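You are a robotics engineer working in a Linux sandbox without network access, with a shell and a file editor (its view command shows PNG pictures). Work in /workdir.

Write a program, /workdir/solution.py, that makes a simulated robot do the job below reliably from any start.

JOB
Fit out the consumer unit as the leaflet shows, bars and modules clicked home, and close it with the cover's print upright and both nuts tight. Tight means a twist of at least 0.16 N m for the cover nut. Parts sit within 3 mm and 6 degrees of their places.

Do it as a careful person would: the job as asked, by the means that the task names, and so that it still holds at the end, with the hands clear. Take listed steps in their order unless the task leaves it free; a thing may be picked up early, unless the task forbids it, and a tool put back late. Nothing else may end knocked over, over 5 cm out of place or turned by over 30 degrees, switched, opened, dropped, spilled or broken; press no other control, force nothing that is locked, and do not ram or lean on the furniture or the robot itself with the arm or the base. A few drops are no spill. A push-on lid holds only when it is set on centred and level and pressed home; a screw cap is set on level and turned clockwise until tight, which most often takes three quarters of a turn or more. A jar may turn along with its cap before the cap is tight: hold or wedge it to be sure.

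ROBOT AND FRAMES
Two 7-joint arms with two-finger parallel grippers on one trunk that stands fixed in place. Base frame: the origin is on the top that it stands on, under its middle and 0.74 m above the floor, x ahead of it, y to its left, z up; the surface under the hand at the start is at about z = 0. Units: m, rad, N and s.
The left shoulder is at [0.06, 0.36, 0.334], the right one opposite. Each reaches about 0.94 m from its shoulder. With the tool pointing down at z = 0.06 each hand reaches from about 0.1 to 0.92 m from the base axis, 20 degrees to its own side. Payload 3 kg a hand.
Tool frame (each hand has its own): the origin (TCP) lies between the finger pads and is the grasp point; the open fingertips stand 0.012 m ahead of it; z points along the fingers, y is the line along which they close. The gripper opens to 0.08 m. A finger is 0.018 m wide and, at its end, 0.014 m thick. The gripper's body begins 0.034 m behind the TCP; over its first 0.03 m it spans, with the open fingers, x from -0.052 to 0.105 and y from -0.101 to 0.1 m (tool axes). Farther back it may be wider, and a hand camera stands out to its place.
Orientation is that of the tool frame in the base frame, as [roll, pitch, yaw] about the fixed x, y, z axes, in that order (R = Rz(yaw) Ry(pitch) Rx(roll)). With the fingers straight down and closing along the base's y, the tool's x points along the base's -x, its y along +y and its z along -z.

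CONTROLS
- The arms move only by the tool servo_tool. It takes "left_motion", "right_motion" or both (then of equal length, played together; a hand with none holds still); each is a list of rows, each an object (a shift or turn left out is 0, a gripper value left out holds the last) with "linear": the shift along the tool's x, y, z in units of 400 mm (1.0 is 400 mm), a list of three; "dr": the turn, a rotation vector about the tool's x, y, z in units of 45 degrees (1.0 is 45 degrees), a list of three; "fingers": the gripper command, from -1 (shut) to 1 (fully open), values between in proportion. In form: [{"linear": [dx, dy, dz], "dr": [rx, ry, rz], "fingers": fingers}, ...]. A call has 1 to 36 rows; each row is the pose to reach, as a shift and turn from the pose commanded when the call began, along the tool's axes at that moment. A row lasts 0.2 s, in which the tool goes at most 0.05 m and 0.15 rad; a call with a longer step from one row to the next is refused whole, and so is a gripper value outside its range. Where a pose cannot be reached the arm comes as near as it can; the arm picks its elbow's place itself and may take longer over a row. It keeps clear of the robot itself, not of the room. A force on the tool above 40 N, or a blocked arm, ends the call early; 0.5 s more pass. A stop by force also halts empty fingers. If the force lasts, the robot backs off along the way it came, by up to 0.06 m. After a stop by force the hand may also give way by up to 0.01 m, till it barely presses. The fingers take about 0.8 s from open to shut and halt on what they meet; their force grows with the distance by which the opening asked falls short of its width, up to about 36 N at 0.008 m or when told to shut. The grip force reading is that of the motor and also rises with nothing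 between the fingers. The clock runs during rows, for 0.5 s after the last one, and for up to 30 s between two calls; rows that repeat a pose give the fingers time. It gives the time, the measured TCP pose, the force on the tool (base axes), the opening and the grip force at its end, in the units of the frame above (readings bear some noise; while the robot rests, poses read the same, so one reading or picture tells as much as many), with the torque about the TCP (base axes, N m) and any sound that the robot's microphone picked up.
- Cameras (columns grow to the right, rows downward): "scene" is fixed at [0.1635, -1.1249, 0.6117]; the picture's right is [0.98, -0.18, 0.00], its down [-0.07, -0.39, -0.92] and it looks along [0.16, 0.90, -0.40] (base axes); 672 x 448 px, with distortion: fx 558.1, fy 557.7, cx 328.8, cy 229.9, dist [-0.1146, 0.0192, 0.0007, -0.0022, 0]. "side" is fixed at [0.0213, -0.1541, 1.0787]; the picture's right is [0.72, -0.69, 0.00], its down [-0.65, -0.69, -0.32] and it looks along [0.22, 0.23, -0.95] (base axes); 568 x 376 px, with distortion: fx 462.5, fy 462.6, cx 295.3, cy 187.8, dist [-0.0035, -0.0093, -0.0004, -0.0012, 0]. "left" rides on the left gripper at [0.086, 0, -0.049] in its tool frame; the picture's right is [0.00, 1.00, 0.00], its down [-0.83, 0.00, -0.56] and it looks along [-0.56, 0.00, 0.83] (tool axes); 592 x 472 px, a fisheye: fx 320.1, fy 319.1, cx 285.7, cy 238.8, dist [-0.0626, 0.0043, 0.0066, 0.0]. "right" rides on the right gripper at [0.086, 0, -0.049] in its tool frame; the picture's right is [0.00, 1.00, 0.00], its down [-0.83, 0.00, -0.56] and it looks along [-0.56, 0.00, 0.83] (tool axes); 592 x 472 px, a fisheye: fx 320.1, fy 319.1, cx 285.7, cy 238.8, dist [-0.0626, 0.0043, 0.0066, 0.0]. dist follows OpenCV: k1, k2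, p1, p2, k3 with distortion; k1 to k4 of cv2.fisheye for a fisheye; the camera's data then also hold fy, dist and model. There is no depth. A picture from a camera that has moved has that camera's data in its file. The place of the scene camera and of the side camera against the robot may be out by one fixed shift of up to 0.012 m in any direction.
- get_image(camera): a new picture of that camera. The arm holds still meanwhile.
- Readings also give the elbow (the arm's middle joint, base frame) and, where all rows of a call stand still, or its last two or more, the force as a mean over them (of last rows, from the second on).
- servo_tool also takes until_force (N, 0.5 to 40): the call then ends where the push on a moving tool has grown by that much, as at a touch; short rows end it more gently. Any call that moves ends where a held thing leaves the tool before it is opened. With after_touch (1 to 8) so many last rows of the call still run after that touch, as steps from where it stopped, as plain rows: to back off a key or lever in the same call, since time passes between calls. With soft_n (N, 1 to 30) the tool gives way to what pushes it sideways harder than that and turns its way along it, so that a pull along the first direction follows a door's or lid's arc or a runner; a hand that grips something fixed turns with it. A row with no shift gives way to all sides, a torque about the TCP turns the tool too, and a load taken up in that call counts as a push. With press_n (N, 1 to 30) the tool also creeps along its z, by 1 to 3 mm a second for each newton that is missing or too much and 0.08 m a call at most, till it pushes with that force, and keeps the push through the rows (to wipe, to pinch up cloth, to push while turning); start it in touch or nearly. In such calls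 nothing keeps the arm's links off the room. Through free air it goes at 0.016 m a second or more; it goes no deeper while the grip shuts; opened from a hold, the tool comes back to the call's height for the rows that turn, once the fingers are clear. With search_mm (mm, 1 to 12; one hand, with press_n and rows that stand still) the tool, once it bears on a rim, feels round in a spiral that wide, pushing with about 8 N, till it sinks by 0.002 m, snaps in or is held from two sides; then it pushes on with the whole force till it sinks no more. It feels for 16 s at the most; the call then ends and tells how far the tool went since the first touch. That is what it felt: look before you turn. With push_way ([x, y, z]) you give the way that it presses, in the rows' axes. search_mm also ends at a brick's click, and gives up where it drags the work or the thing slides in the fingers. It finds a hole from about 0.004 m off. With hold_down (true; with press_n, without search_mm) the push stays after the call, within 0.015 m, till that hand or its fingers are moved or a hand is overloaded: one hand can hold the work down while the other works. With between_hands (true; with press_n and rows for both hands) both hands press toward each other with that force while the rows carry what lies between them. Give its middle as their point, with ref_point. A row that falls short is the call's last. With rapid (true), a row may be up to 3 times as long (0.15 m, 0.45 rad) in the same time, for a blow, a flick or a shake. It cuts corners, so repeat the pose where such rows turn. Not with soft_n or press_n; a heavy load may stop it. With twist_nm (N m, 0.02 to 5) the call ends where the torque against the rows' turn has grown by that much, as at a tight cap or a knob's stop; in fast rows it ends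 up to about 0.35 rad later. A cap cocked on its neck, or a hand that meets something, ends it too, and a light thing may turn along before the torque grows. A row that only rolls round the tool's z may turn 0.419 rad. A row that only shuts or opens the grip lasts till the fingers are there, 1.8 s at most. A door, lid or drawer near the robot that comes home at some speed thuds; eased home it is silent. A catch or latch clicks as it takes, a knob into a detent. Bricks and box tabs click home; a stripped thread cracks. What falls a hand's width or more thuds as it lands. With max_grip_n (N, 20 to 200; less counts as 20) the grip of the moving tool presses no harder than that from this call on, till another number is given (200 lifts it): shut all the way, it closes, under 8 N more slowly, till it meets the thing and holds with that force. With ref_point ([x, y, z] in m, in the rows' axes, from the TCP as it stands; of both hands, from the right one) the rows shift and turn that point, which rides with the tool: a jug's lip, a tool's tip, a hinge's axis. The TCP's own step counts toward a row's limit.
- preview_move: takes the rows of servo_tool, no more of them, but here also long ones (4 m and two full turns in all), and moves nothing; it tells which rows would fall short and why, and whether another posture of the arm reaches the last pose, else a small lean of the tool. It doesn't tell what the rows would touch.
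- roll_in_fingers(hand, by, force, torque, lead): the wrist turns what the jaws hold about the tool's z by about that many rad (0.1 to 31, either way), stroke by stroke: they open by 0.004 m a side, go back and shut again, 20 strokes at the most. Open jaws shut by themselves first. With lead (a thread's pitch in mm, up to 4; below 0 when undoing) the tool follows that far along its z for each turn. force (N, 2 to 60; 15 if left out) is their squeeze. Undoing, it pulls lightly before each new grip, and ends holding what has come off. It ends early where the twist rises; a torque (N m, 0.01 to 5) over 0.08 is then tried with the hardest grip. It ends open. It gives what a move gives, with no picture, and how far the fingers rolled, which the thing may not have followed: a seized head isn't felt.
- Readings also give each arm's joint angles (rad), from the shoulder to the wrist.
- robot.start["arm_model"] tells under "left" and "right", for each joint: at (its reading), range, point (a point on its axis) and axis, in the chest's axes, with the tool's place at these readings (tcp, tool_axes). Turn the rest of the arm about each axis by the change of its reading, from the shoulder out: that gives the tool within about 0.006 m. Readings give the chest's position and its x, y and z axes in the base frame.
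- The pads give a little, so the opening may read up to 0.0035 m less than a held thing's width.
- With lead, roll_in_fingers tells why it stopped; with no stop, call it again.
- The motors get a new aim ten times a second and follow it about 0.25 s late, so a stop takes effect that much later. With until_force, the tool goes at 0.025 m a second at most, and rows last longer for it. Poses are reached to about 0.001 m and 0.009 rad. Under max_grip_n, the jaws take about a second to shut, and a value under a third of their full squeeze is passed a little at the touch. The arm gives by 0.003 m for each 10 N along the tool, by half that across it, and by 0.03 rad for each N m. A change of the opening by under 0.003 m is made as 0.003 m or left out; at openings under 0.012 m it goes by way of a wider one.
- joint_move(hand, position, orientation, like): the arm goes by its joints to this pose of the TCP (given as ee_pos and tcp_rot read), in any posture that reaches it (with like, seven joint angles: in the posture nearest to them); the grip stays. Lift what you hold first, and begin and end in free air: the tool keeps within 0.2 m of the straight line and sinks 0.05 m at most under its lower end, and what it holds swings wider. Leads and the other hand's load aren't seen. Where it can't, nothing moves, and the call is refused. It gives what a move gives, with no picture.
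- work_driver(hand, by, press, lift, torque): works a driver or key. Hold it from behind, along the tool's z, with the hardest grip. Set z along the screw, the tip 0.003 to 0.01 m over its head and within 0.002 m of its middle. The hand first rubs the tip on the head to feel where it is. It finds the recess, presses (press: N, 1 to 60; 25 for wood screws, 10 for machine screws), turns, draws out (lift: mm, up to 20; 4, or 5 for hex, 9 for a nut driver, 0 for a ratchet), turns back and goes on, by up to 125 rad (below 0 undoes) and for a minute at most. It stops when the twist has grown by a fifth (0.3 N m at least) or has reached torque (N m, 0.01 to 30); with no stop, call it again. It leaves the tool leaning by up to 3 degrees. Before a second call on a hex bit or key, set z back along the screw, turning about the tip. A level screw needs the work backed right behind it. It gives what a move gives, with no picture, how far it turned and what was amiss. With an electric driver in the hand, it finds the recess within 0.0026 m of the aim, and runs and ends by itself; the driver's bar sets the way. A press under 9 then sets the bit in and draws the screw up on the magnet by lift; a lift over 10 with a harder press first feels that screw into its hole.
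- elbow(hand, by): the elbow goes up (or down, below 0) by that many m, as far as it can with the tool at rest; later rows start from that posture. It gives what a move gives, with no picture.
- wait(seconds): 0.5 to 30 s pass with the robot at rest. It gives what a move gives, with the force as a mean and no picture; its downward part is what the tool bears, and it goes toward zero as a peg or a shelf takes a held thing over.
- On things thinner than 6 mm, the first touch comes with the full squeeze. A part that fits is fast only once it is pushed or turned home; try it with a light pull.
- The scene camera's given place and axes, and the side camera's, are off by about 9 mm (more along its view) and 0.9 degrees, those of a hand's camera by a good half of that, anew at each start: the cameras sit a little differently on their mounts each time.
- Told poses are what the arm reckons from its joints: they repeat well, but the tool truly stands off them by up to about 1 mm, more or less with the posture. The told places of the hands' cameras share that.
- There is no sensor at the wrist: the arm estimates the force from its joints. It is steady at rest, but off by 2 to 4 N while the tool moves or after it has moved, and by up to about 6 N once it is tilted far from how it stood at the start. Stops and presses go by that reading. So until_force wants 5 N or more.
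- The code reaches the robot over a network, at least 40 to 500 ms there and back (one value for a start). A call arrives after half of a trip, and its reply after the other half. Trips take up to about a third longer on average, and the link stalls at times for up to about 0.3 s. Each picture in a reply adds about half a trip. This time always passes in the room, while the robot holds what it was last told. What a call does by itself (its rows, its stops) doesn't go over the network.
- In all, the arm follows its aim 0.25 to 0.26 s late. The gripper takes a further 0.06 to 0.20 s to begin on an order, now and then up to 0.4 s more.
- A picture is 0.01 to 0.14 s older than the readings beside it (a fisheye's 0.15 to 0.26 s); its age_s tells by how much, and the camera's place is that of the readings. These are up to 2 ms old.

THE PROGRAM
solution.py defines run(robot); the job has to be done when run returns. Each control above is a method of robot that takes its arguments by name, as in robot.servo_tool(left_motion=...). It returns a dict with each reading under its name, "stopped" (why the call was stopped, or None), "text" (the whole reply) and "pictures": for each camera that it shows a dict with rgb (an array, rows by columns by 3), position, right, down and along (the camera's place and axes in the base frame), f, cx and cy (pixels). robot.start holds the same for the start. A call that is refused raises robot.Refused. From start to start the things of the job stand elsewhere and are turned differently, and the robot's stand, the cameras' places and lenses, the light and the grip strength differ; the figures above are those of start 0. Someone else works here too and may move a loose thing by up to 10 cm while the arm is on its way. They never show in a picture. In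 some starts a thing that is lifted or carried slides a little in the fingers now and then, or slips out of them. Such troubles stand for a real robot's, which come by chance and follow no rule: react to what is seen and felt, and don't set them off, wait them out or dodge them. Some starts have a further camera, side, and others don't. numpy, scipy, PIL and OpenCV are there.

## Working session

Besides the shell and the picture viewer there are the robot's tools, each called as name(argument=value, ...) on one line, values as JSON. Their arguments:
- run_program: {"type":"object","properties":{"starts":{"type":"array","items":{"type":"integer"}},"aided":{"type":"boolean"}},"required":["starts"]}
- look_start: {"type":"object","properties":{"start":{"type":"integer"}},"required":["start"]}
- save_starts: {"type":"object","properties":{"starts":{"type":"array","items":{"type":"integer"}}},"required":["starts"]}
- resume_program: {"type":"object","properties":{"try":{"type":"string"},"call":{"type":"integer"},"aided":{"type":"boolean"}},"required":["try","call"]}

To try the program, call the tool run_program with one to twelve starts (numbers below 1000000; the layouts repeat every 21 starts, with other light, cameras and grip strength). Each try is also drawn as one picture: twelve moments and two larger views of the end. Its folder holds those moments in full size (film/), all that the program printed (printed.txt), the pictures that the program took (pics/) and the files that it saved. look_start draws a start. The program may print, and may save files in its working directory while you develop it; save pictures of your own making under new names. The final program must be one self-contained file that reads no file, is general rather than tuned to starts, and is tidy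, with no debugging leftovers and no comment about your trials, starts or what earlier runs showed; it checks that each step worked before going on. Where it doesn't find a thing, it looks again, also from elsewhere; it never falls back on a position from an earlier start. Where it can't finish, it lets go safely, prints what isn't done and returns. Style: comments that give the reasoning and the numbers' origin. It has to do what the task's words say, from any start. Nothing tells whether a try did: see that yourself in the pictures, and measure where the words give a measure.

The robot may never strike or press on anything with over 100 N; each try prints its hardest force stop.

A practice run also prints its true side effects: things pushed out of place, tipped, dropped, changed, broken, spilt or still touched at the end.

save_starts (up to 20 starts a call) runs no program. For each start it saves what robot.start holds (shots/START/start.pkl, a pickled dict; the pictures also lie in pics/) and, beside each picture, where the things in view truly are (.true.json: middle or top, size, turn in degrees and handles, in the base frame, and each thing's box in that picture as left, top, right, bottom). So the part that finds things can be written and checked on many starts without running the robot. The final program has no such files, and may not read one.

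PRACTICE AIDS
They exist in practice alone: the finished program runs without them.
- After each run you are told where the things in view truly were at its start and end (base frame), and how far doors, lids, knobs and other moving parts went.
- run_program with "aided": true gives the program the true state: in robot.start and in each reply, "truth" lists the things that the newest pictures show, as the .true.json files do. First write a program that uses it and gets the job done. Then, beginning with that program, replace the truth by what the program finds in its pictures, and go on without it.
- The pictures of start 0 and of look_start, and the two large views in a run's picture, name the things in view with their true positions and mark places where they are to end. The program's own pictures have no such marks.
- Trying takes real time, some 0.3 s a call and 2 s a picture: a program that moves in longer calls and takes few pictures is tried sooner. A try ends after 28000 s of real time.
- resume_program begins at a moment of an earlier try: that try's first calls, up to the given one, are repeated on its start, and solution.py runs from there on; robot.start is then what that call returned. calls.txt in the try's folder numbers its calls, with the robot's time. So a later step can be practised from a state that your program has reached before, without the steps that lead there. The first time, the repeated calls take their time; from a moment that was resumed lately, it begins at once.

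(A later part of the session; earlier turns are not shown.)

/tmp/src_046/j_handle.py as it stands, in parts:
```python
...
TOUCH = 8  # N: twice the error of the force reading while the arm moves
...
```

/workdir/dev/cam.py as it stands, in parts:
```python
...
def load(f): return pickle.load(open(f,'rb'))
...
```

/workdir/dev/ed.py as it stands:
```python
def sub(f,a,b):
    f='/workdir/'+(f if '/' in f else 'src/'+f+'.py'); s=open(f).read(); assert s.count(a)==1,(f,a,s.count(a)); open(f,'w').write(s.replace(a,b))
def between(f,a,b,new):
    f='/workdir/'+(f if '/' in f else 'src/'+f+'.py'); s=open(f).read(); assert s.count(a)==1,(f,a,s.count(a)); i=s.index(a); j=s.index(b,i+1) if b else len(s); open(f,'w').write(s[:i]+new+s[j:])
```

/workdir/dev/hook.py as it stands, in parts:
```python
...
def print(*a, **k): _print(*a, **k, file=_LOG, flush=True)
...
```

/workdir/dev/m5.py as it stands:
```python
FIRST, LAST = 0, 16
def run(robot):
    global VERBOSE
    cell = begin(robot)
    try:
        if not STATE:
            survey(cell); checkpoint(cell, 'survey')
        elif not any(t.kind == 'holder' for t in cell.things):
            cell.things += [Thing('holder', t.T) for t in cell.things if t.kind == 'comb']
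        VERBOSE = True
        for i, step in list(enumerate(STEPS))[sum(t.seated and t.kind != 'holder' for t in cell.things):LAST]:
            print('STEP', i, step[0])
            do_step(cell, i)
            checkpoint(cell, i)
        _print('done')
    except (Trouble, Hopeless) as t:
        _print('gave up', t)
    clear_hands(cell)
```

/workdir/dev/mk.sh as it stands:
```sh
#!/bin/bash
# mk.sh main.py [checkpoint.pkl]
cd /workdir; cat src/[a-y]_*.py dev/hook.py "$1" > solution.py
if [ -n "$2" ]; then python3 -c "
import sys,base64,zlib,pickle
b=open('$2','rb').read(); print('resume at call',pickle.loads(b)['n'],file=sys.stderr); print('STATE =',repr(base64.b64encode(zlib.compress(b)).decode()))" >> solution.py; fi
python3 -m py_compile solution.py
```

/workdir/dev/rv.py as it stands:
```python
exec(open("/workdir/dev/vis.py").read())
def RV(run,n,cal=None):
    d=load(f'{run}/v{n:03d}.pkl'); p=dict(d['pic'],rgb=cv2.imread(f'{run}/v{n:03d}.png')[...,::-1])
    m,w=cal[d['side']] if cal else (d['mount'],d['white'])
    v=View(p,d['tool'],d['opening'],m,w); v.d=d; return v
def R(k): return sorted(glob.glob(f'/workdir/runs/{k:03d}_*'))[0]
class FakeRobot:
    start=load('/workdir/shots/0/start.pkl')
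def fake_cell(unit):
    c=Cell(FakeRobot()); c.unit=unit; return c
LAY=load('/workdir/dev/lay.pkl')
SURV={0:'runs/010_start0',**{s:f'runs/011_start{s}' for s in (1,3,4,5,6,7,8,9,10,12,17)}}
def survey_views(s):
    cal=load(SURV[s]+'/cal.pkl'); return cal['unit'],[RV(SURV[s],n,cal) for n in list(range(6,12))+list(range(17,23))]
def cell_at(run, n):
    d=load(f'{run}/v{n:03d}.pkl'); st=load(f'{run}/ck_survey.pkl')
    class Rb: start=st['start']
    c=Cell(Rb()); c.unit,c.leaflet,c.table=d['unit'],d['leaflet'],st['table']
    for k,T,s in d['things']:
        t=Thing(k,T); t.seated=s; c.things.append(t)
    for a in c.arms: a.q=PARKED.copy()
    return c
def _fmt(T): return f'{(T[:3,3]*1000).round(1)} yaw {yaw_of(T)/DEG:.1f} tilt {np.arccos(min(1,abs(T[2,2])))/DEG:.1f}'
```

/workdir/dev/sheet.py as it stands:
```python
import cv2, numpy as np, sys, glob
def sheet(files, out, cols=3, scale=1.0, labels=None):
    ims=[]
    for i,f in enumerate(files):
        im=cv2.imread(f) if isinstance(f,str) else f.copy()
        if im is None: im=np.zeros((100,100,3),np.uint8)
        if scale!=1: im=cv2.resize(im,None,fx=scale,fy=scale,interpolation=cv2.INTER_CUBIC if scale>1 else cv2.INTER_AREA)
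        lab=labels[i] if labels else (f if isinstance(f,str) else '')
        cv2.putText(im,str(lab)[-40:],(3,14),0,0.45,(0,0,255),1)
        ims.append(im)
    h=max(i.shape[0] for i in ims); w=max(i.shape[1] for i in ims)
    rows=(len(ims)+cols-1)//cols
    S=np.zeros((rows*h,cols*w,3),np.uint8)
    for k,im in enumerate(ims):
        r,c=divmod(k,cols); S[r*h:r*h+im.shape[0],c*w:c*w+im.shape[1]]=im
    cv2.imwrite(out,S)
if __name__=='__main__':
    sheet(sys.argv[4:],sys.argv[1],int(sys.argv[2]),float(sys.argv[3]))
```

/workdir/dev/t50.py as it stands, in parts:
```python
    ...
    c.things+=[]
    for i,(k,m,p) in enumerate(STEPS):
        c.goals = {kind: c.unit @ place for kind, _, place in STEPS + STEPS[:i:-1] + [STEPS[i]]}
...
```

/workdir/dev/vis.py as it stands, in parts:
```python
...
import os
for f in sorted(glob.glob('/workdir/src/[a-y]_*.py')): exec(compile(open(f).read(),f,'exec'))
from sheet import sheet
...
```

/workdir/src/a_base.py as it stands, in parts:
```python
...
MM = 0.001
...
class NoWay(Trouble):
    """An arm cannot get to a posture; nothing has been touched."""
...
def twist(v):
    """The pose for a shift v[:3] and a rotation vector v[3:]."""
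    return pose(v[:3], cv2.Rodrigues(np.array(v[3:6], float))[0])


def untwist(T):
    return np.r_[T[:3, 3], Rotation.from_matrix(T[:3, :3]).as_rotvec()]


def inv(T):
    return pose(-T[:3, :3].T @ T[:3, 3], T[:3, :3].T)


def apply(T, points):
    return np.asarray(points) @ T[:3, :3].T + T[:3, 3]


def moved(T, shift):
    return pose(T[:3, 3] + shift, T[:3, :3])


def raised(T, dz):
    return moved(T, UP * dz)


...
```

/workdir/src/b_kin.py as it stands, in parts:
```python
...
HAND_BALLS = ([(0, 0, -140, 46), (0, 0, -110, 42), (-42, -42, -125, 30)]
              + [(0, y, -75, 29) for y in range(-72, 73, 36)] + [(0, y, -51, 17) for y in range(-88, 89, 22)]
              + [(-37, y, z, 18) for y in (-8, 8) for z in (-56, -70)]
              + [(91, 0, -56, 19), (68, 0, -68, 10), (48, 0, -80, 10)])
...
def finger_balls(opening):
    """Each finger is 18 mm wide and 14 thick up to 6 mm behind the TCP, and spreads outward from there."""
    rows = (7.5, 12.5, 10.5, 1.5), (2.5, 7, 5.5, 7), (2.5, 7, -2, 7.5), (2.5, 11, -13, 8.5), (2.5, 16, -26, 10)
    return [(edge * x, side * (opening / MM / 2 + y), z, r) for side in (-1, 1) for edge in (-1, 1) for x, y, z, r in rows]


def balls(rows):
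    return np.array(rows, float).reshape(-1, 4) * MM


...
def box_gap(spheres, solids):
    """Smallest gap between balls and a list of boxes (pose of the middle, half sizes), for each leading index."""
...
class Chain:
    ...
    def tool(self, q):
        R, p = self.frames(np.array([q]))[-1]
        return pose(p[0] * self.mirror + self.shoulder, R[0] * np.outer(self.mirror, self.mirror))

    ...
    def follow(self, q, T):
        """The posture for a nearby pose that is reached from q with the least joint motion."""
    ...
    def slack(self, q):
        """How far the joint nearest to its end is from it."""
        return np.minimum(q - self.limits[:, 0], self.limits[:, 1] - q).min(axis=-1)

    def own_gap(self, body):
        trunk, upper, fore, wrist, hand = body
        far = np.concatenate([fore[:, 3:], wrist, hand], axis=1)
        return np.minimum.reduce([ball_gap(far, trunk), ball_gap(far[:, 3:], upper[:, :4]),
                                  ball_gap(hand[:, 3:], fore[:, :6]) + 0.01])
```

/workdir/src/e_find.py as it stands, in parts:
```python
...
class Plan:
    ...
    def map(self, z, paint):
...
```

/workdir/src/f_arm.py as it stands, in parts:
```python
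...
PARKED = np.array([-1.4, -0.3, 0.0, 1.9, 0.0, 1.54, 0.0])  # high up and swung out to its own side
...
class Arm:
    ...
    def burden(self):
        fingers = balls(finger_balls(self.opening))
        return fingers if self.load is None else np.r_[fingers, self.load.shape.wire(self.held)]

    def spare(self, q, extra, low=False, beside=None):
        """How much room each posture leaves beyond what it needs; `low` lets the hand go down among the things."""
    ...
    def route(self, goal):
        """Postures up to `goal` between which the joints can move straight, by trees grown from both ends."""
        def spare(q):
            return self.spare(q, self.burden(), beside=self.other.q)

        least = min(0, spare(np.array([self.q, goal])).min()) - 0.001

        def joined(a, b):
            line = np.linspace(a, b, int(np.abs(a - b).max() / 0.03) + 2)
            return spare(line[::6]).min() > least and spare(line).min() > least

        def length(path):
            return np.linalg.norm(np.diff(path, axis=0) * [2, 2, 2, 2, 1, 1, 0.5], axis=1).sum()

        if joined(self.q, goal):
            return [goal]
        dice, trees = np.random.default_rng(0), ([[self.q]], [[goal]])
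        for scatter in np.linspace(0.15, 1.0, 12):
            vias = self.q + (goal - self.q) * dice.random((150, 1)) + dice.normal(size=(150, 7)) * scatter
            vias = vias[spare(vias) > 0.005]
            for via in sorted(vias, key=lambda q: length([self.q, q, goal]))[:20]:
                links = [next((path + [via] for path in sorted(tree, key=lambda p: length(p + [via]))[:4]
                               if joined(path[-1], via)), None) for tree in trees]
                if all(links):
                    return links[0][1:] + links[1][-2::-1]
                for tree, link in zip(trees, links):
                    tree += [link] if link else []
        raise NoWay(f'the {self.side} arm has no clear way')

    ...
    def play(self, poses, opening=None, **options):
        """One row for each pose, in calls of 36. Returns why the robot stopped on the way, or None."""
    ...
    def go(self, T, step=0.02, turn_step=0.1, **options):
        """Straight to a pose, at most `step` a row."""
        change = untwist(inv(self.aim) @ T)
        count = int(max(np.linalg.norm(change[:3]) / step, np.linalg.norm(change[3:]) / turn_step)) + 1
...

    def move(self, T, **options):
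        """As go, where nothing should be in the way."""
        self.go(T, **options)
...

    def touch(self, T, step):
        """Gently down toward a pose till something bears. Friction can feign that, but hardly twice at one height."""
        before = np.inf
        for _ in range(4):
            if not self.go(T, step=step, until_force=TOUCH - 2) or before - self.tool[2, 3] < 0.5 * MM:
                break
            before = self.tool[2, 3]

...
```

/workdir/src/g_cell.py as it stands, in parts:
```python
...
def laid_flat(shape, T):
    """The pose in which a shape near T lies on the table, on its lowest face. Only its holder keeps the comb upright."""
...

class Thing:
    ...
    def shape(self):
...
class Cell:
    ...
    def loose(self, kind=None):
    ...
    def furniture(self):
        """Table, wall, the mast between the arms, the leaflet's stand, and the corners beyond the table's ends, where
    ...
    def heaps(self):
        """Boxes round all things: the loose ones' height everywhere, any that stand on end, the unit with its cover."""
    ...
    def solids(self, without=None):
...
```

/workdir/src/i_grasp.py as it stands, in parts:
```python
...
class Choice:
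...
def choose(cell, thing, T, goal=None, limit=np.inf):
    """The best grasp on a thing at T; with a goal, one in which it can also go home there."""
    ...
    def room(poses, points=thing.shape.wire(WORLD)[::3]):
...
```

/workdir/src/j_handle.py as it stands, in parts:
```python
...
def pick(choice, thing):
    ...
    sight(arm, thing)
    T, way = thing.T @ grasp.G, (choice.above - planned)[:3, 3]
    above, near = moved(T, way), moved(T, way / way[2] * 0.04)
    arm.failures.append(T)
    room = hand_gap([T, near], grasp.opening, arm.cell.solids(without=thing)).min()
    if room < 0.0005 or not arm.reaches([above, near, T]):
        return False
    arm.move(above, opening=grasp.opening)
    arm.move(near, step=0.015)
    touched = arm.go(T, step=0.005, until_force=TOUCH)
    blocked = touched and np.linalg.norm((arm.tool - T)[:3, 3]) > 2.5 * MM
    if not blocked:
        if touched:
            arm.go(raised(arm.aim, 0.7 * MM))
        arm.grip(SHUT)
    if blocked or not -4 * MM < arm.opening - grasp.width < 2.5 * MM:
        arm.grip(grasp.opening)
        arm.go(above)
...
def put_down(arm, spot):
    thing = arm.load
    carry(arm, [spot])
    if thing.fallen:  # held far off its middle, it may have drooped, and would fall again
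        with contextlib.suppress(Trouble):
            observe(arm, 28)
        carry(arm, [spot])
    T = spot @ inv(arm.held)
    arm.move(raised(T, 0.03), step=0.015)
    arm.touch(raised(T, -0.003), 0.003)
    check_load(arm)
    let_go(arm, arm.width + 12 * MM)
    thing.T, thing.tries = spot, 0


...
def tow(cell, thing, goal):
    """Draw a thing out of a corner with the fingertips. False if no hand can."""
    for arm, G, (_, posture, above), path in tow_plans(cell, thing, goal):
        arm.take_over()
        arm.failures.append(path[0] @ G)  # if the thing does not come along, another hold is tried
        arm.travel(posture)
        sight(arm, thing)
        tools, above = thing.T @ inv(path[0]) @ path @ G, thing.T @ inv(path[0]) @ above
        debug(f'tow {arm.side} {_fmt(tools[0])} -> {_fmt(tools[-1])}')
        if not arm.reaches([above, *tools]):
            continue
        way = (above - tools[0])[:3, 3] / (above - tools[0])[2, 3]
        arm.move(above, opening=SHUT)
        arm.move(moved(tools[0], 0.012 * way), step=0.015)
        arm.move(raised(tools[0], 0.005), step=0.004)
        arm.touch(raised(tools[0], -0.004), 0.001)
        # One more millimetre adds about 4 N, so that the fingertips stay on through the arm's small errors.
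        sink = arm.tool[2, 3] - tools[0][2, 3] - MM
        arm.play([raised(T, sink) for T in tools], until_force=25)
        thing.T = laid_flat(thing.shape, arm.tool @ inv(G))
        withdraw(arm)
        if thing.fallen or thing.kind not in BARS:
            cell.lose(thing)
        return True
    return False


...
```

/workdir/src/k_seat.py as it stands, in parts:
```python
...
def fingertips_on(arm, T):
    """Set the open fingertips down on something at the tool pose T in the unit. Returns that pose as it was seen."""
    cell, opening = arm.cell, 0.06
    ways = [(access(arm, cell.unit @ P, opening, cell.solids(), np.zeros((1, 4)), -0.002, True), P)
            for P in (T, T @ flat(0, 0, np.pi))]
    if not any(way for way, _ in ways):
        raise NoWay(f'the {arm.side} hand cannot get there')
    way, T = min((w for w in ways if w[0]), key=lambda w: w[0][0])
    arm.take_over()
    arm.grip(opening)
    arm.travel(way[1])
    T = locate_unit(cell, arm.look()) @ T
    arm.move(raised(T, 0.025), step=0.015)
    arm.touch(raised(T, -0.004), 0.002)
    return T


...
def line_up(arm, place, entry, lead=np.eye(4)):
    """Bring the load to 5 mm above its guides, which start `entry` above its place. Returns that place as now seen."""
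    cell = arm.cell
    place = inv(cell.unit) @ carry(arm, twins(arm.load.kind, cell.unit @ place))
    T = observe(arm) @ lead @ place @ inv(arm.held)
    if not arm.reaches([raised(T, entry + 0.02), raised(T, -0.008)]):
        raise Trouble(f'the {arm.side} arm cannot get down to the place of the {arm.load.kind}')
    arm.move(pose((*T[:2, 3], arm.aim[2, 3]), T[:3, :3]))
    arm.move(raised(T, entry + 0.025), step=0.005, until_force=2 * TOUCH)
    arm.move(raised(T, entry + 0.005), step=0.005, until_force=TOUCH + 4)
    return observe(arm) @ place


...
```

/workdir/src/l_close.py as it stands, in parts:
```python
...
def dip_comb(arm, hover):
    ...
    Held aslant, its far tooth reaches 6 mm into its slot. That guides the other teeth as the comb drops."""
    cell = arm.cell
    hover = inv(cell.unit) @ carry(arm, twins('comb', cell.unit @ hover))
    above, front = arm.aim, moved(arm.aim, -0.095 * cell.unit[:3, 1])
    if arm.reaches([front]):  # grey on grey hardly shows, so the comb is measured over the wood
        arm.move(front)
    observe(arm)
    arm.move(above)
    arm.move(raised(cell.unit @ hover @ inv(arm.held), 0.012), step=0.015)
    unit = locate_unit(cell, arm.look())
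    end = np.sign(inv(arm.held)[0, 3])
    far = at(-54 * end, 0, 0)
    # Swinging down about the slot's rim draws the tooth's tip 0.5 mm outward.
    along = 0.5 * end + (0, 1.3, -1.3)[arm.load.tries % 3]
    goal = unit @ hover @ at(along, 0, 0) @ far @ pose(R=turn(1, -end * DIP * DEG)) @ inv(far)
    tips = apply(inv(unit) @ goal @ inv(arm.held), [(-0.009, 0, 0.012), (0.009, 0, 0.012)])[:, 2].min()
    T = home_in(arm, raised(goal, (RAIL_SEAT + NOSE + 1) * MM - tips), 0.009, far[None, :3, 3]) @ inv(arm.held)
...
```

View /workdir/runs/058_start1018/film.png

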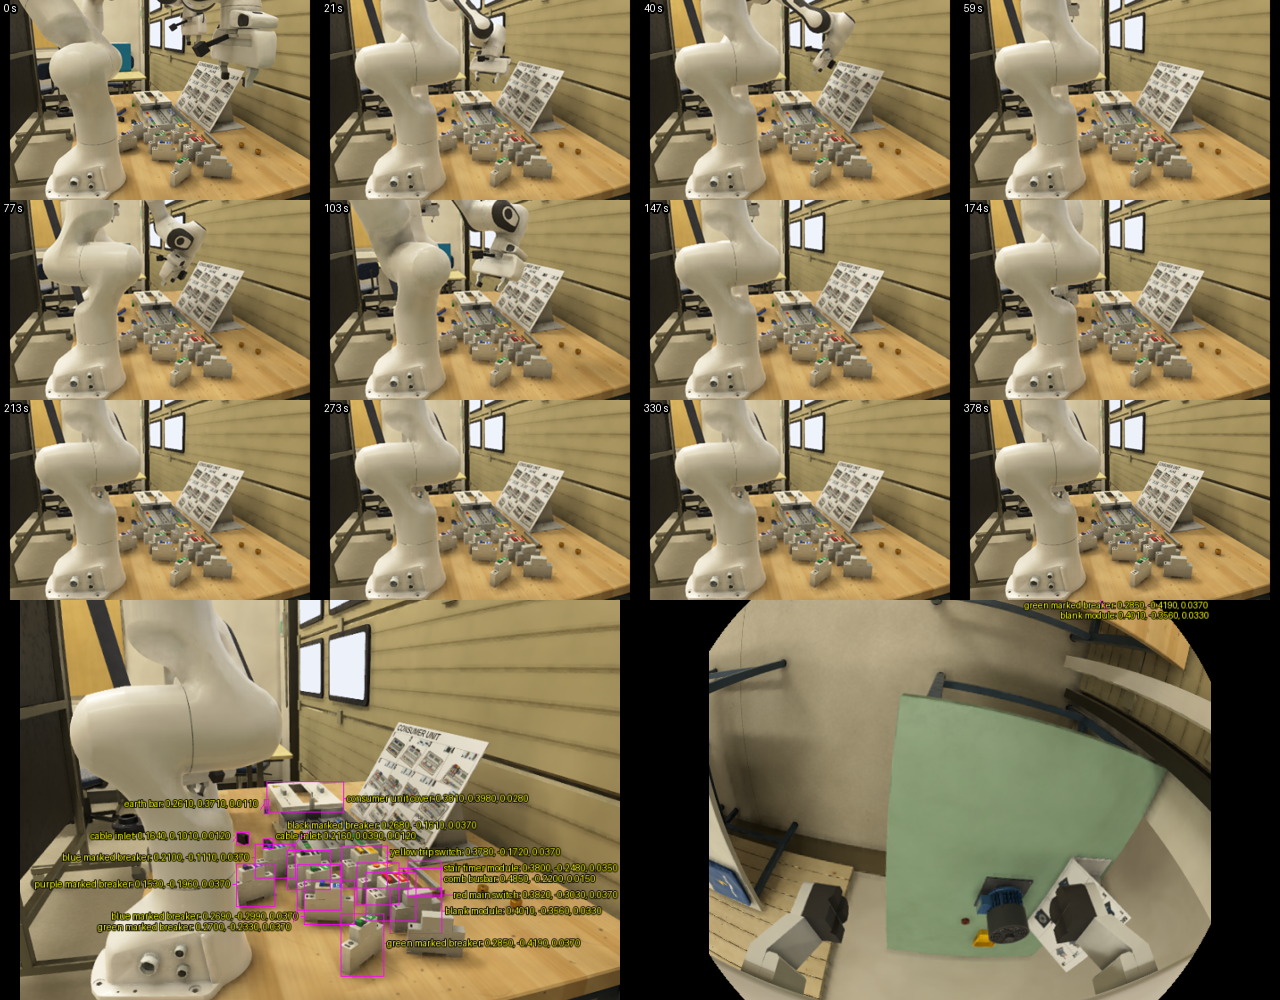

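```bash
cd /workdir; cat > dev/t83.py <<'E'
exec(open("dev/rv.py").read())
c=cell_at('runs/058_start1016',45); t=c.loose('purple')[0]
ch=choose(c,t,t.T); a=ch.arm; T=t.T@ch.grasp.G; print(a.side,ch.cost,_fmt(T),T[:3,2],ch.posture.round(2), _fmt(ch.above))
B=balls(HAND_BALLS+finger_balls(0.03)); W=np.c_[apply(T,B[:,:3]),B[:,3]]
for o in c.things:
    g=box_gap(W[:,None],o.shape.solids(o.T))
    if g.min()<0.02: print(o.kind,_fmt(o.T),(g.min()*1000).round(1),B[g.argmin()]*1000)
q=ch.posture
for P in np.linspace(ch.above,T,8): q=a.chain.follow(q,P)
body=a.chain.body(q[None],balls(finger_balls(0.03))); print(q.round(2),'own',a.chain.own_gap(body),[box_gap(b,c.solids(t)).round(3) for b in body[1:]])
E
python3 dev/t83.py; grep -n -A12 '^32[0-9] ' runs/058_start1016/calls.txt | head -16 | tr '\n' ';'; python3 dev/sheet.py view/s.png 2 1 runs/058_start1016/v045.png runs/058_start1018/v023.png
```

```text
right 74.39545805792709 [ 227.6 -403.1   57.7] yaw -167.4 tilt 45.0 [-0.69   -0.1543 -0.7072] [ 0.16 -0.32 -0.23  2.92 -0.25  1.32 -0.09] [ 227.6 -403.1  162.7] yaw -167.4 tilt 45.0
purple [ 227.6 -403.1   -0.3] yaw -77.4 tilt 0.0 5.7 [-2.5 22.  -2.   7.5]
blue [ 290.  -445.5   -0.1] yaw -89.6 tilt 0.0 4.1 [  0. -44. -51.  17.]
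green [ 220.6 -299.6   -0.3] yaw -102.0 tilt 0.0 11.1 [  0.  88. -51.  17.]
[ 0.17  0.13 -0.23  2.9  -0.23  0.9  -0.08] own [0.067] [array([0.245]), array([0.153]), array([0.092]), array([0.004])]
320:320 494.4 s preview_move;321:321 495.8 s servo_tool;322:322 497.4 s servo_tool;323:323 499.9 s servo_tool;324:324 500.8 s servo_tool;325:325 502.0 s servo_tool;326:326 504.1 s servo_tool;327:327 505.7 s joint_move;328:328 507.3 s servo_tool;329:329 510.4 s servo_tool;330-330 511.4 s servo_tool;331-331 512.3 s servo_tool;332-332 513.3 s servo_tool;333-333 515.1 s servo_tool;334-334 517.7 s joint_move;335-335 520.0 s joint_move;
```

View /workdir/view/s.png

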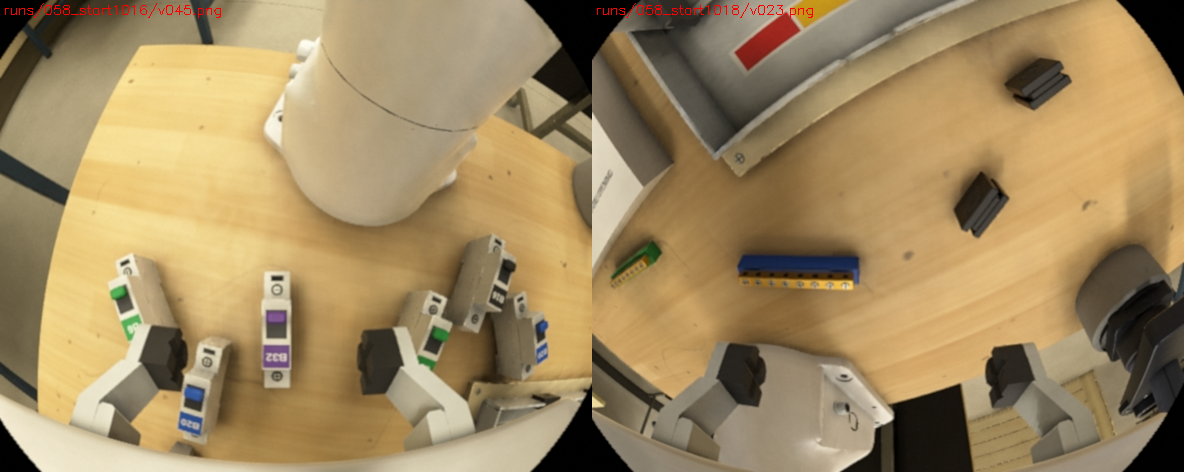

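```bash
cd /workdir; cat > solution.py <<'E'
def run(robot):
    r = robot.wait(seconds=0.5)
    print(r['left_joint angles'], r['left_ee_pos'], r['left_tcp_rot'])
E
```

```text
(no output)
```

resume_program(try="058_start1018", call=93, aided=true)

```text
start 1018: the program ran to its end; ended at 186 s after 1 calls; force stops 0; side effects: none; picture: runs/059_start1018/film.png
truly, at the start (base frame, m): cable inlet middle [0.164, 0.101, 0.012], turned -59.0 degrees; cable inlet middle [0.216, 0.039, 0.012], turned -79.0 degrees; comb busbar middle [0.485, -0.22, 0.015], turned -90.0 degrees; consumer unit cover middle [0.381, 0.398, 0.028], turned -90.0 degrees; neutral bar middle [0.178, 0.227, 0.011], turned -122.0 degrees; earth bar middle [0.261, 0.371, 0.011], turned -97.0 degrees; red main switch middle [0.382, -0.303, 0.037], turned -86.0 degrees; yellow trip switch middle [0.378, -0.172, 0.037], turned -85.0 degrees; purple marked breaker middle [0.153, -0.196, 0.037], turned -69.0 degrees; blue marked breaker middle [0.21, -0.111, 0.037], turned -75.0 degrees; blue marked breaker middle [0.269, -0.299, 0.037], turned -110.0 degrees; black marked breaker middle [0.268, -0.161, 0.037], turned -88.0 degrees; green marked breaker middle [0.285, -0.419, 0.037], turned -55.0 degrees; green marked breaker middle [0.27, -0.233, 0.037], turned -74.0 degrees; stair timer module middle [0.38, -0.248, 0.035], turned -81.0 degrees; blank module middle [0.401, -0.356, 0.033], turned -89.0 degrees
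truly, at the end (base frame, m): cable inlet middle [0.164, 0.101, 0.012], turned -59.0 degrees; cable inlet middle [0.216, 0.039, 0.012], turned -79.0 degrees; comb busbar middle [0.485, -0.22, 0.015], turned -90.0 degrees; consumer unit cover middle [0.381, 0.398, 0.028], turned -90.0 degrees; neutral bar middle [0.092, 0.146, 0.011], turned -152.0 degrees; earth bar middle [0.261, 0.371, 0.011], turned -97.0 degrees; red main switch middle [0.382, -0.303, 0.037], turned -86.0 degrees; yellow trip switch middle [0.378, -0.172, 0.037], turned -85.0 degrees; purple marked breaker middle [0.153, -0.196, 0.037], turned -69.0 degrees; blue marked breaker middle [0.21, -0.111, 0.037], turned -75.0 degrees; blue marked breaker middle [0.269, -0.299, 0.037], turned -110.0 degrees; black marked breaker middle [0.268, -0.161, 0.037], turned -88.0 degrees; green marked breaker middle [0.285, -0.419, 0.037], turned -55.0 degrees; green marked breaker middle [0.27, -0.233, 0.037], turned -74.0 degrees; stair timer module middle [0.38, -0.248, 0.035], turned -81.0 degrees; blank module middle [0.401, -0.356, 0.033], turned -89.0 degrees
[2.878, 0.124, -1.438, 2.728, -2.829, -0.417, 0.079] [0.0655, 0.131, 0.1196] [3.141, 0.002, -1.075]
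```

```bash
cd /workdir; cat > dev/t84.py <<'E'
exec(open("dev/rv.py").read())
c=cell_at('runs/058_start1018',23); a=c.left; print('at sight',load('runs/058_start1018/v023.pkl')['q'].round(2)); print(a.chain.limits.T)
a.q=np.array([2.878, 0.124, -1.438, 2.728, -2.829, -0.417, 0.079]); a.opening=0
body=a.chain.body(a.q[None],a.burden()); print(a.spare(a.q[None],a.burden()),a.chain.own_gap(body),a.chain.slack(a.q),[box_gap(np.concatenate(body[1:],1),[s]).round(3) for s in c.furniture()+c.heaps()])
t0=time.time()
try: print(np.round(a.route(PARKED),2))
except NoWay as e: print(e)
print(time.time()-t0)
E
python3 dev/t84.py
```

```text
at sight [ 2.31  0.18 -1.44  2.7  -2.74 -0.45 -0.04]
[[-2.8623 -1.7279 -2.8623  0.1047 -2.8623 -0.576  -3.6477]
 [ 2.8623  1.7279  2.8623  3.0369  2.8623  3.1241  2.0769]]
[-0.0151] [0.0565] -0.015660000000000007 [array([0.107]), array([0.526]), array([0.016]), array([0.009]), array([0.378]), array([0.378]), array([0.715]), array([0.545]), array([0.032]), array([0.125])]
the left arm has no clear way
5.516251802444458
```

```bash
cd /workdir; cp -r src dev/src_058; python3 - <<'E'
exec(open('/workdir/dev/ed.py').read())
between('f_arm',"        if joined(self.q, goal):","    # ----- moving",'''        def shortened(path):
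            last = next(i for i in range(len(path) - 1, 0, -1) if i == 1 or joined(path[0], path[i]))
            return [path[last]] + (shortened(path[last:]) if last < len(path) - 1 else [])

        def grow(tree, via):
            """A path of the tree to `via`, or None; then the tree may still get a little nearer, as out of a nook."""
            paths = sorted(tree, key=lambda path: length([path[-1], via]))[:4]
            for path in sorted(paths, key=lambda path: length(path + [via])):
                if joined(path[-1], via):
                    tree.append(path + [via])
                    return tree[-1]
            path = paths[dice.integers(len(paths))]
            steps = path[-1] + 0.1 * (via - path[-1]) + dice.normal(size=(30, 7)) * 0.15
            step = steps[spare(steps).argmax()]
            if joined(path[-1], step):
                tree.append(path + [step])
            return None

        if joined(self.q, goal):
            return [goal]
        dice, trees = np.random.default_rng(), ([[self.q]], [[goal]])
        for scatter in np.linspace(0.15, 1.2, 15):
            vias = self.q + (goal - self.q) * dice.random((150, 1)) + dice.normal(size=(150, 7)) * scatter
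            vias = vias[spare(vias) > 0.005]
            for via in sorted(vias, key=lambda q: length([self.q, q, goal]))[:20]:
                out, back = (grow(tree, via) for tree in trees)
                if out and back:
                    return shortened(out + back[-2::-1])
        raise NoWay(f'the {self.side} arm has no clear way')

''')
E
sed -n '/def route/,/# ----- moving/p' src/f_arm.py | tail -22; for i in 1 2 3 4 5; do python3 dev/t84.py | tail -n +5; done
```

```text
                    tree.append(path + [via])
                    return tree[-1]
            path = paths[dice.integers(len(paths))]
            steps = path[-1] + 0.1 * (via - path[-1]) + dice.normal(size=(30, 7)) * 0.15
            step = steps[spare(steps).argmax()]
            if joined(path[-1], step):
                tree.append(path + [step])
            return None

        if joined(self.q, goal):
            return [goal]
        dice, trees = np.random.default_rng(), ([[self.q]], [[goal]])
        for scatter in np.linspace(0.15, 1.2, 15):
            vias = self.q + (goal - self.q) * dice.random((150, 1)) + dice.normal(size=(150, 7)) * scatter
            vias = vias[spare(vias) > 0.005]
            for via in sorted(vias, key=lambda q: length([self.q, q, goal]))[:20]:
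                out, back = (grow(tree, via) for tree in trees)
                if out and back:
                    return shortened(out + back[-2::-1])
        raise NoWay(f'the {self.side} arm has no clear way')

    # ----- moving
[[ 2.38  0.13 -1.68  2.8  -2.56 -0.34  0.01]
 [ 1.76 -0.04 -1.07  2.55 -1.92  0.01 -0.05]
 [-1.15 -0.36  0.04  2.05  0.04  1.06 -0.02]
 [-1.4  -0.3   0.    1.9   0.    1.54  0.  ]]
0.30094289779663086
[[ 2.51 -0.02 -1.56  2.71 -2.71 -0.39 -0.4 ]
 [ 0.55 -0.09 -0.51  2.35 -1.05  0.64 -0.  ]
 [-1.4  -0.3   0.    1.9   0.    1.54  0.  ]]
0.4740746021270752
[[ 2.36  0.08 -1.51  2.74 -2.58 -0.49 -0.19]
 [ 0.08 -0.08 -0.57  2.36 -0.93  0.9   0.1 ]
 [-1.4  -0.3   0.    1.9   0.    1.54  0.  ]]
1.0584003925323486
[[ 2.49  0.06 -1.54  2.83 -2.82 -0.44  0.13]
 [-0.3  -0.26 -0.36  2.21 -0.59  0.96 -0.09]
 [-1.4  -0.3   0.    1.9   0.    1.54  0.  ]]
0.7881028652191162
[[ 2.45 -0.01 -1.49  2.7  -2.82 -0.49  0.39]
 [-0.16 -0.14 -0.48  2.18 -0.9   1.13  0.22]
 [-1.4  -0.3   0.    1.9   0.    1.54  0.  ]]
0.45747804641723633
```

```bash
cd /workdir; python3 - <<'E'
exec(open('/workdir/dev/ed.py').read())
sub('f_arm',"""        least = min(0, spare(np.array([self.q, goal])).min()) - 0.001

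        def joined(a, b):
            line = np.linspace(a, b, int(np.abs(a - b).max() / 0.03) + 2)
            return spare(line[::6]).min() > least and spare(line).min() > least
""",'''        def joined(a, b):
            """Clear, or at least no more cramped than at its ends."""
            line = np.linspace(a, b, 6 * int(np.abs(a - b).max() / 0.18) + 7)
            return all(room.min() > min(0, room[0], room[-1]) - 0.001 for room in map(spare, (line[::6], line)))
''')
sub('f_arm',"""            steps = path[-1] + 0.1 * (via - path[-1]) + dice.normal(size=(30, 7)) * 0.15
            step = steps[spare(steps).argmax()]
""","""            steps = np.r_[path[-1] + 0.1 * (via - path[-1]) + dice.normal(size=(30, 7)) * 0.15, path[-1:]]
            step = steps[np.minimum(spare(steps), 0.005).argmax()]
""")
# slow descents
sub('f_arm','''    def touch(self, T, step):''','''    def descend(self, T):
        """As move, but among the things: so slowly that an unforeseen touch does no harm."""
        self.move(T, step=0.005, until_force=2 * TOUCH)

    def touch(self, T, step):''')
sub('j_handle',"""    arm.move(near, step=0.015)
    touched = arm.go(T, step=0.005, until_force=TOUCH)""","""    arm.descend(near)
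    touched = arm.go(T, step=0.003, until_force=TOUCH)""")
sub('j_handle',"arm.move(raised(T, 0.03), step=0.015)","arm.descend(raised(T, 0.03))")
sub('j_handle',"""        arm.move(moved(tools[0], 0.012 * way), step=0.015)
        arm.move(raised(tools[0], 0.005), step=0.004)
""","""        arm.descend(moved(tools[0], 0.012 * way))
        arm.descend(raised(tools[0], 0.005))
""")
sub('k_seat',"arm.move(raised(T, 0.025), step=0.015)","arm.descend(raised(T, 0.025))")
sub('k_seat',"arm.move(raised(T, entry + 0.025), step=0.005, until_force=2 * TOUCH)","arm.descend(raised(T, entry + 0.025))")
sub('l_close',"arm.move(raised(cell.unit @ hover @ inv(arm.held), 0.012), step=0.015)","arm.descend(raised(cell.unit @ hover @ inv(arm.held), 0.012))")
sub('j_handle',"""        # One more millimetre adds about 4 N, so that the fingertips stay on through the arm's small errors.
        sink = arm.tool[2, 3] - tools[0][2, 3] - MM
        arm.play([raised(T, sink) for T in tools], until_force=25)
        thing.T = laid_flat(thing.shape, arm.tool @ inv(G))
""","""        # The robot keeps up the push, so that the fingertips stay on through the arm's small errors.
        sink, down = arm.tool[2, 3] - tools[0][2, 3], (-arm.aim[2, :3]).tolist()
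        halves = [T @ twist(untwist(inv(T) @ P) * share) for T, P in zip(tools, tools[1:]) for share in (0.5, 1)]
        arm.play([raised(T, sink) for T in [tools[0]] * 5 + halves], press_n=TOUCH, push_way=down)
        arm.aim, thing.T = arm.tool, laid_flat(thing.shape, arm.tool @ inv(G))
""")
sub('b_kin',"""              + [(0, y, -75, 29) for y in range(-72, 73, 36)] + [(0, y, -51, 17) for y in range(-88, 89, 22)]
""","""              + [(0, y, -75, 29) for y in range(-72, 73, 36)] + [(x, y, -45, 11) for x in (-9, 9) for y in range(-90, 91, 15)]
""")
E
cat src/j_handle.py | sed -n '/^def tow(/,/^def shift/p' | head -40; (python3 dev/t50.py 0 1 2 3 4 5 6 7 8 9 10 > /tmp/a.out 2>&1 &) ; python3 dev/t50.py 11 12 13 14 15 16 17 18 19 20 > /tmp/b.out 2>&1; sleep 45; cat /tmp/a.out /tmp/b.out | sed 's/->([^)]*)/>/g'
```

```text
def tow(cell, thing, goal):
    """Draw a thing out of a corner with the fingertips. False if no hand can."""
    for arm, G, (_, posture, above), path in tow_plans(cell, thing, goal):
        arm.take_over()
        arm.failures.append(path[0] @ G)  # if the thing does not come along, another hold is tried
        arm.travel(posture)
        sight(arm, thing)
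        tools, above = thing.T @ inv(path[0]) @ path @ G, thing.T @ inv(path[0]) @ above
        debug(f'tow {arm.side} {_fmt(tools[0])} -> {_fmt(tools[-1])}')
        if not arm.reaches([above, *tools]):
            continue
        way = (above - tools[0])[:3, 3] / (above - tools[0])[2, 3]
        arm.move(above, opening=SHUT)
        arm.descend(moved(tools[0], 0.012 * way))
        arm.descend(raised(tools[0], 0.005))
        arm.touch(raised(tools[0], -0.004), 0.001)
        # The robot keeps up the push, so that the fingertips stay on through the arm's small errors.
        sink, down = arm.tool[2, 3] - tools[0][2, 3], (-arm.aim[2, :3]).tolist()
        halves = [T @ twist(untwist(inv(T) @ P) * share) for T, P in zip(tools, tools[1:]) for share in (0.5, 1)]
        arm.play([raised(T, sink) for T in [tools[0]] * 5 + halves], press_n=TOUCH, push_way=down)
        arm.aim, thing.T = arm.tool, laid_flat(thing.shape, arm.tool @ inv(G))
        withdraw(arm)
        if thing.fallen or thing.kind not in BARS:
            cell.lose(thing)
        return True
    return False


def shift(cell, thing, goal):
0 [tow 10] neu:l60 [tow 10] ear:l63 inl:r20 inl:r26 red:r12 yel:r12 pur:l19 blu:l14 blu:r47 > blu:l14 bla:l16 gre:l14 gre:r48 > gre:l14 ora:r12 bla:r13 blank? com:r20 cov:l15 nut:r10 nut:r11 67 s
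1 neu:r34 [tow 16] ear:r55 inl:l17 inl:r39 > inl:r13 red:r13 yel:r13 pur:r71 > pur:l17 blu:l24 blu:r72 > blu:l17 bla:l26 > bla:l17 gre:l16 gre:r24 ora:r13 bla:l21 blank? com:r20 cov:l14 nut:r9 nut:r11 50 s
2 neu:l50 [tow 19] ear:r35 inl:r11 inl:r17 red:r14 yel:r12 pur:r47 > pur:r13 blu:l16 blu:r87 > blu:l15 bla:l25 gre:r40 > gre:l21 gre:l28 > gre:l15 ora:r13 bla:r15 blank? com:r19 cov:l14 nut:r9 nut:r11 51 s
3 neu:r23 [tow 7] [tow 16] ear:r41 inl:l18 inl:r83 > inl:r13 red:r16 yel:r12 pur:l24 blu:l15 blu:l37 > blu:l18 bla:l18 gre:l14 gre:r41 > gre:l15 ora:r13 bla:l19 blank? com:r20 cov:l14 nut:r9 nut:r11 59 s
4 neu:r17 [tow 16] ear:l51 inl:r10 inl:l30 > inl:l13 red:r17 yel:r13 pur:r79 > pur:r14 blu:r55 > blu:l20 blu:r57 > blu:r14 bla:l41 > bla:r14 gre:l17 gre:r37 ora:r14 bla:r42 blank? com:r20 cov:l13 nut:r9 nut:r11 49 s
5 neu:l18 ear:r45 inl:r28 > inl:r13 inl:l32 > inl:l13 red:r19 yel:l18 pur:r47 > pur:l18 blu:l35 > blu:r21 blu:r42 > blu:r33 bla:l37 > bla:r22 gre:r36 > gre:r51 gre:r48 > gre:r46 ora:l19 bla:r18 blank? com:r21 cov:l13 nut:r20 nut:r12 86 s
6 [tow 10] neu:r53 [tow 13] ear:r56 inl:r12 inl:r39 > inl:r26 red:r13 yel:r12 pur:l36 blu:r10 blu:l41 > blu:r13 bla:l17 gre:l15 gre:l36 > gre:l16 ora:r13 bla:l22 blank? com:r20 cov:l15 nut:r10 nut:r11 69 s
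7 neu:r21 [tow 6] [tow 7] ear:r57 inl:r11 inl:l31 red:r16 yel:r14 pur:l69 > pur:r10 blu:l22 blu:l34 > blu:l19 bla:l34 > bla:r10 gre:l15 gre:r56 > gre:l15 ora:r14 bla:r14 blank? com:r20 cov:l14 nut:r9 nut:r11 39 s
11 neu:r45 [tow 7] ear:r56 inl:l11 inl:l22 red:r15 yel:r12 pur:r76 > pur:l19 blu:l26 blu:r42 > blu:r13 bla:r58 > bla:r21 gre:r15 gre:l17 ora:l18 bla:r24 blank? com:r19 cov:l14 nut:r9 nut:r11 38 s
12 [tow 10] neu:l47 [tow 6] [tow 7] ear:l49 inl:r12 inl:l19 red:r13 yel:r13 pur:l41 blu:r9 blu:l24 bla:l31 gre:l14 gre:r46 > gre:l14 ora:r13 bla:r15 blank? com:r20 cov:l15 nut:r10 nut:r11 67 s
13 [tow 13] neu:r38 ear:l62 inl:r11 inl:r13 red:r12 yel:r12 pur:l18 blu:l13 blu:r78 > blu:r14 bla:l15 gre:r35 > gre:l18 gre:r60 > gre:l15 ora:r12 bla:l22 blank? com:r20 cov:l16 nut:r10 nut:r11 66 s
14 neu:r54 [tow 10] ear:r47 inl:l11 inl:l13 red:r20 yel:r14 pur:r46 > pur:r15 blu:l21 blu:r31 > blu:l18 bla:l45 > bla:r22 gre:r30 > gre:r22 gre:l31 > gre:l17 ora:l18 bla:r17 blank? com:r21 cov:l13 nut:r20 nut:r12 61 s
15 neu:r35 [tow 10] ear:l60 inl:l14 inl:r27 red:r15 yel:r12 pur:r59 > pur:r29 blu:l14 blu:r77 > blu:l15 bla:l17 gre:l32 gre:r43 ora:r13 bla:r14 blank? com:r20 cov:l14 nut:r9 nut:r11 50 s
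16 neu:r34 ear:l231 > ear:r17 inl:r9 inl:l39 > inl:r15 red:r13 yel:r12 pur:l27 > pur:l15 blu:l20 blu:l39 > blu:l15 bla:l14 gre:l24 gre:r40 > gre:l15 ora:r14 bla:r16 blank? com:r19 cov:l16 nut:r9 nut:r11 60 s
17 neu:r58 [tow 10] ear:r63 inl:r14 inl:l39 > inl:r13 red:r14 yel:r12 pur:l19 blu:l11 blu:l26 > blu:l18 bla:l33 > bla:l18 gre:r11 gre:l32 > gre:l14 ora:r12 bla:r17 blank? com:r20 cov:l15 nut:r10 nut:r11 40 s
18 neu:r32 [tow 13] ear:r17 inl:l9 inl:r17 red:r14 yel:r12 pur:l42 > pur:l19 blu:l14 blu:r75 > blu:r12 bla:l21 gre:l16 gre:r55 > gre:l21 ora:r13 bla:r15 blank? com:r19 cov:l15 nut:r9 nut:r11 44 s
19 neu:r29 [tow 13] ear:r40 inl:r11 inl:r20 red:r12 yel:r13 pur:l28 > pur:r12 blu:l22 blu:l35 > blu:r12 bla:l32 > bla:l20 gre:l14 gre:r41 > gre:l15 ora:r13 bla:r14 blank? com:r20 cov:l14 nut:r9 nut:r11 42 s
Traceback (most recent call last):
  File "/workdir/dev/t50.py", line 13, in <module>
    L=LAY[s]; uy=[t for t in L if 'comb' in t['name']][0]['centre'][1]+0.27; U=flat(0.36,uy,-np.pi/2)
      ~~~^^^
KeyError: 20
```

```bash
cd /workdir; sed 's#/workdir/src/#/workdir/dev/src_058/#' dev/vis.py > /tmp/vis_old.py; sed 's#/workdir/dev/vis.py#/tmp/vis_old.py#' dev/rv.py > /tmp/rv_old.py; sed 's#dev/rv.py#/tmp/rv_old.py#; s/enumerate(STEPS):/enumerate(STEPS[:2]):/' dev/t50.py > /tmp/t50_old.py;  python3 /tmp/t50_old.py $(seq 0 19) | sed 's/->([^)]*)/>/g'; grep -c ' tow ' runs/058_*/log.txt runs/04[6-8]_*/log.txt | tr '\n' ' '
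```

```text
0 [tow 7] neu:r55 [tow 7] ear:l50 29 s
1 neu:r34 [tow 16] ear:r54 10 s
2 neu:l50 [tow 19] ear:r34 10 s
3 neu:r23 [tow 19] ear:r58 9 s
4 neu:r17 [tow 16] ear:l51 28 s
5 neu:r27 ear:r44 3 s
6 [tow 10] neu:r50 [tow 13] ear:r55 29 s
7 neu:r22 [tow 6] [tow 7] ear:r57 12 s
8 neu:r19 [tow 4] ear:r34 14 s
9 neu:r23 ear:l32 3 s
10 [tow 13] neu:r55 [tow 10] ear:r60 32 s
11 neu:r45 [tow 7] ear:r56 5 s
12 [tow 10] neu:l47 [tow 6] [tow 7] ear:l49 36 s
13 neu:r60 ear:l62 2 s
14 neu:r54 [tow 10] ear:r47 18 s
15 neu:r35 [tow 7] ear:r63 15 s
16 neu:r34 ear:l231 > ear:r32 26 s
17 neu:r51 [tow 10] ear:r60 10 s
18 neu:r32 [tow 13] ear:r17 15 s
19 neu:r29 [tow 13] ear:r40 11 s
runs/058_start1011/log.txt:2 runs/058_start1012/log.txt:1 runs/058_start1013/log.txt:0 runs/058_start1014/log.txt:4 runs/058_start1015/log.txt:7 runs/058_start1016/log.txt:1 runs/058_start1017/log.txt:0 runs/058_start1018/log.txt:1 runs/047_start31/log.txt:4 runs/047_start32/log.txt:8 runs/047_start33/log.txt:3 runs/047_start34/log.txt:0 runs/048_start28/log.txt:2 runs/048_start29/log.txt:1 runs/048_start36/log.txt:2 runs/048_start37/log.txt:1 runs/048_start38/log.txt:1 runs/048_start40/log.txt:3 
```

```bash
cd /workdir; sed 's/0, 16/0, 2/' dev/m5.py > dev/m6.py; dev/mk.sh dev/m6.py; tail -3 /tmp/a.out | sed 's/->([^)]*)/>/g' | cut -c1-200
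```

```text
8 neu:r19 [tow 4] ear:r34 inl:l13 inl:r38 > inl:r16 red:r14 yel:r12 pur:r78 > pur:l17 blu:l14 blu:r40 > blu:r47 bla:l34 > bla:l16 gre:r44 gre:l43 > gre:l16 ora:r14 bla:r16 blank? com:r20 cov:l13 nut:r
9 neu:r23 ear:l32 inl:l24 inl:l84 > inl:l13 red:r18 yel:l17 pur:r41 > pur:r15 blu:r75 > blu:l17 blu:r66 > blu:l20 bla:r72 > bla:l17 gre:r35 > gre:r15 gre:r72 > gre:l17 ora:r21 bla:r25 blank? com:r21 c
10 [tow 13] neu:r53 [tow 10] ear:r63 inl:r12 inl:r43 > inl:r13 red:r17 yel:r12 pur:l33 blu:l12 blu:l28 bla:l14 gre:l15 gre:r51 ora:r13 bla:r14 blank? com:r20 cov:l14 nut:r9 nut:r11 82 s
```

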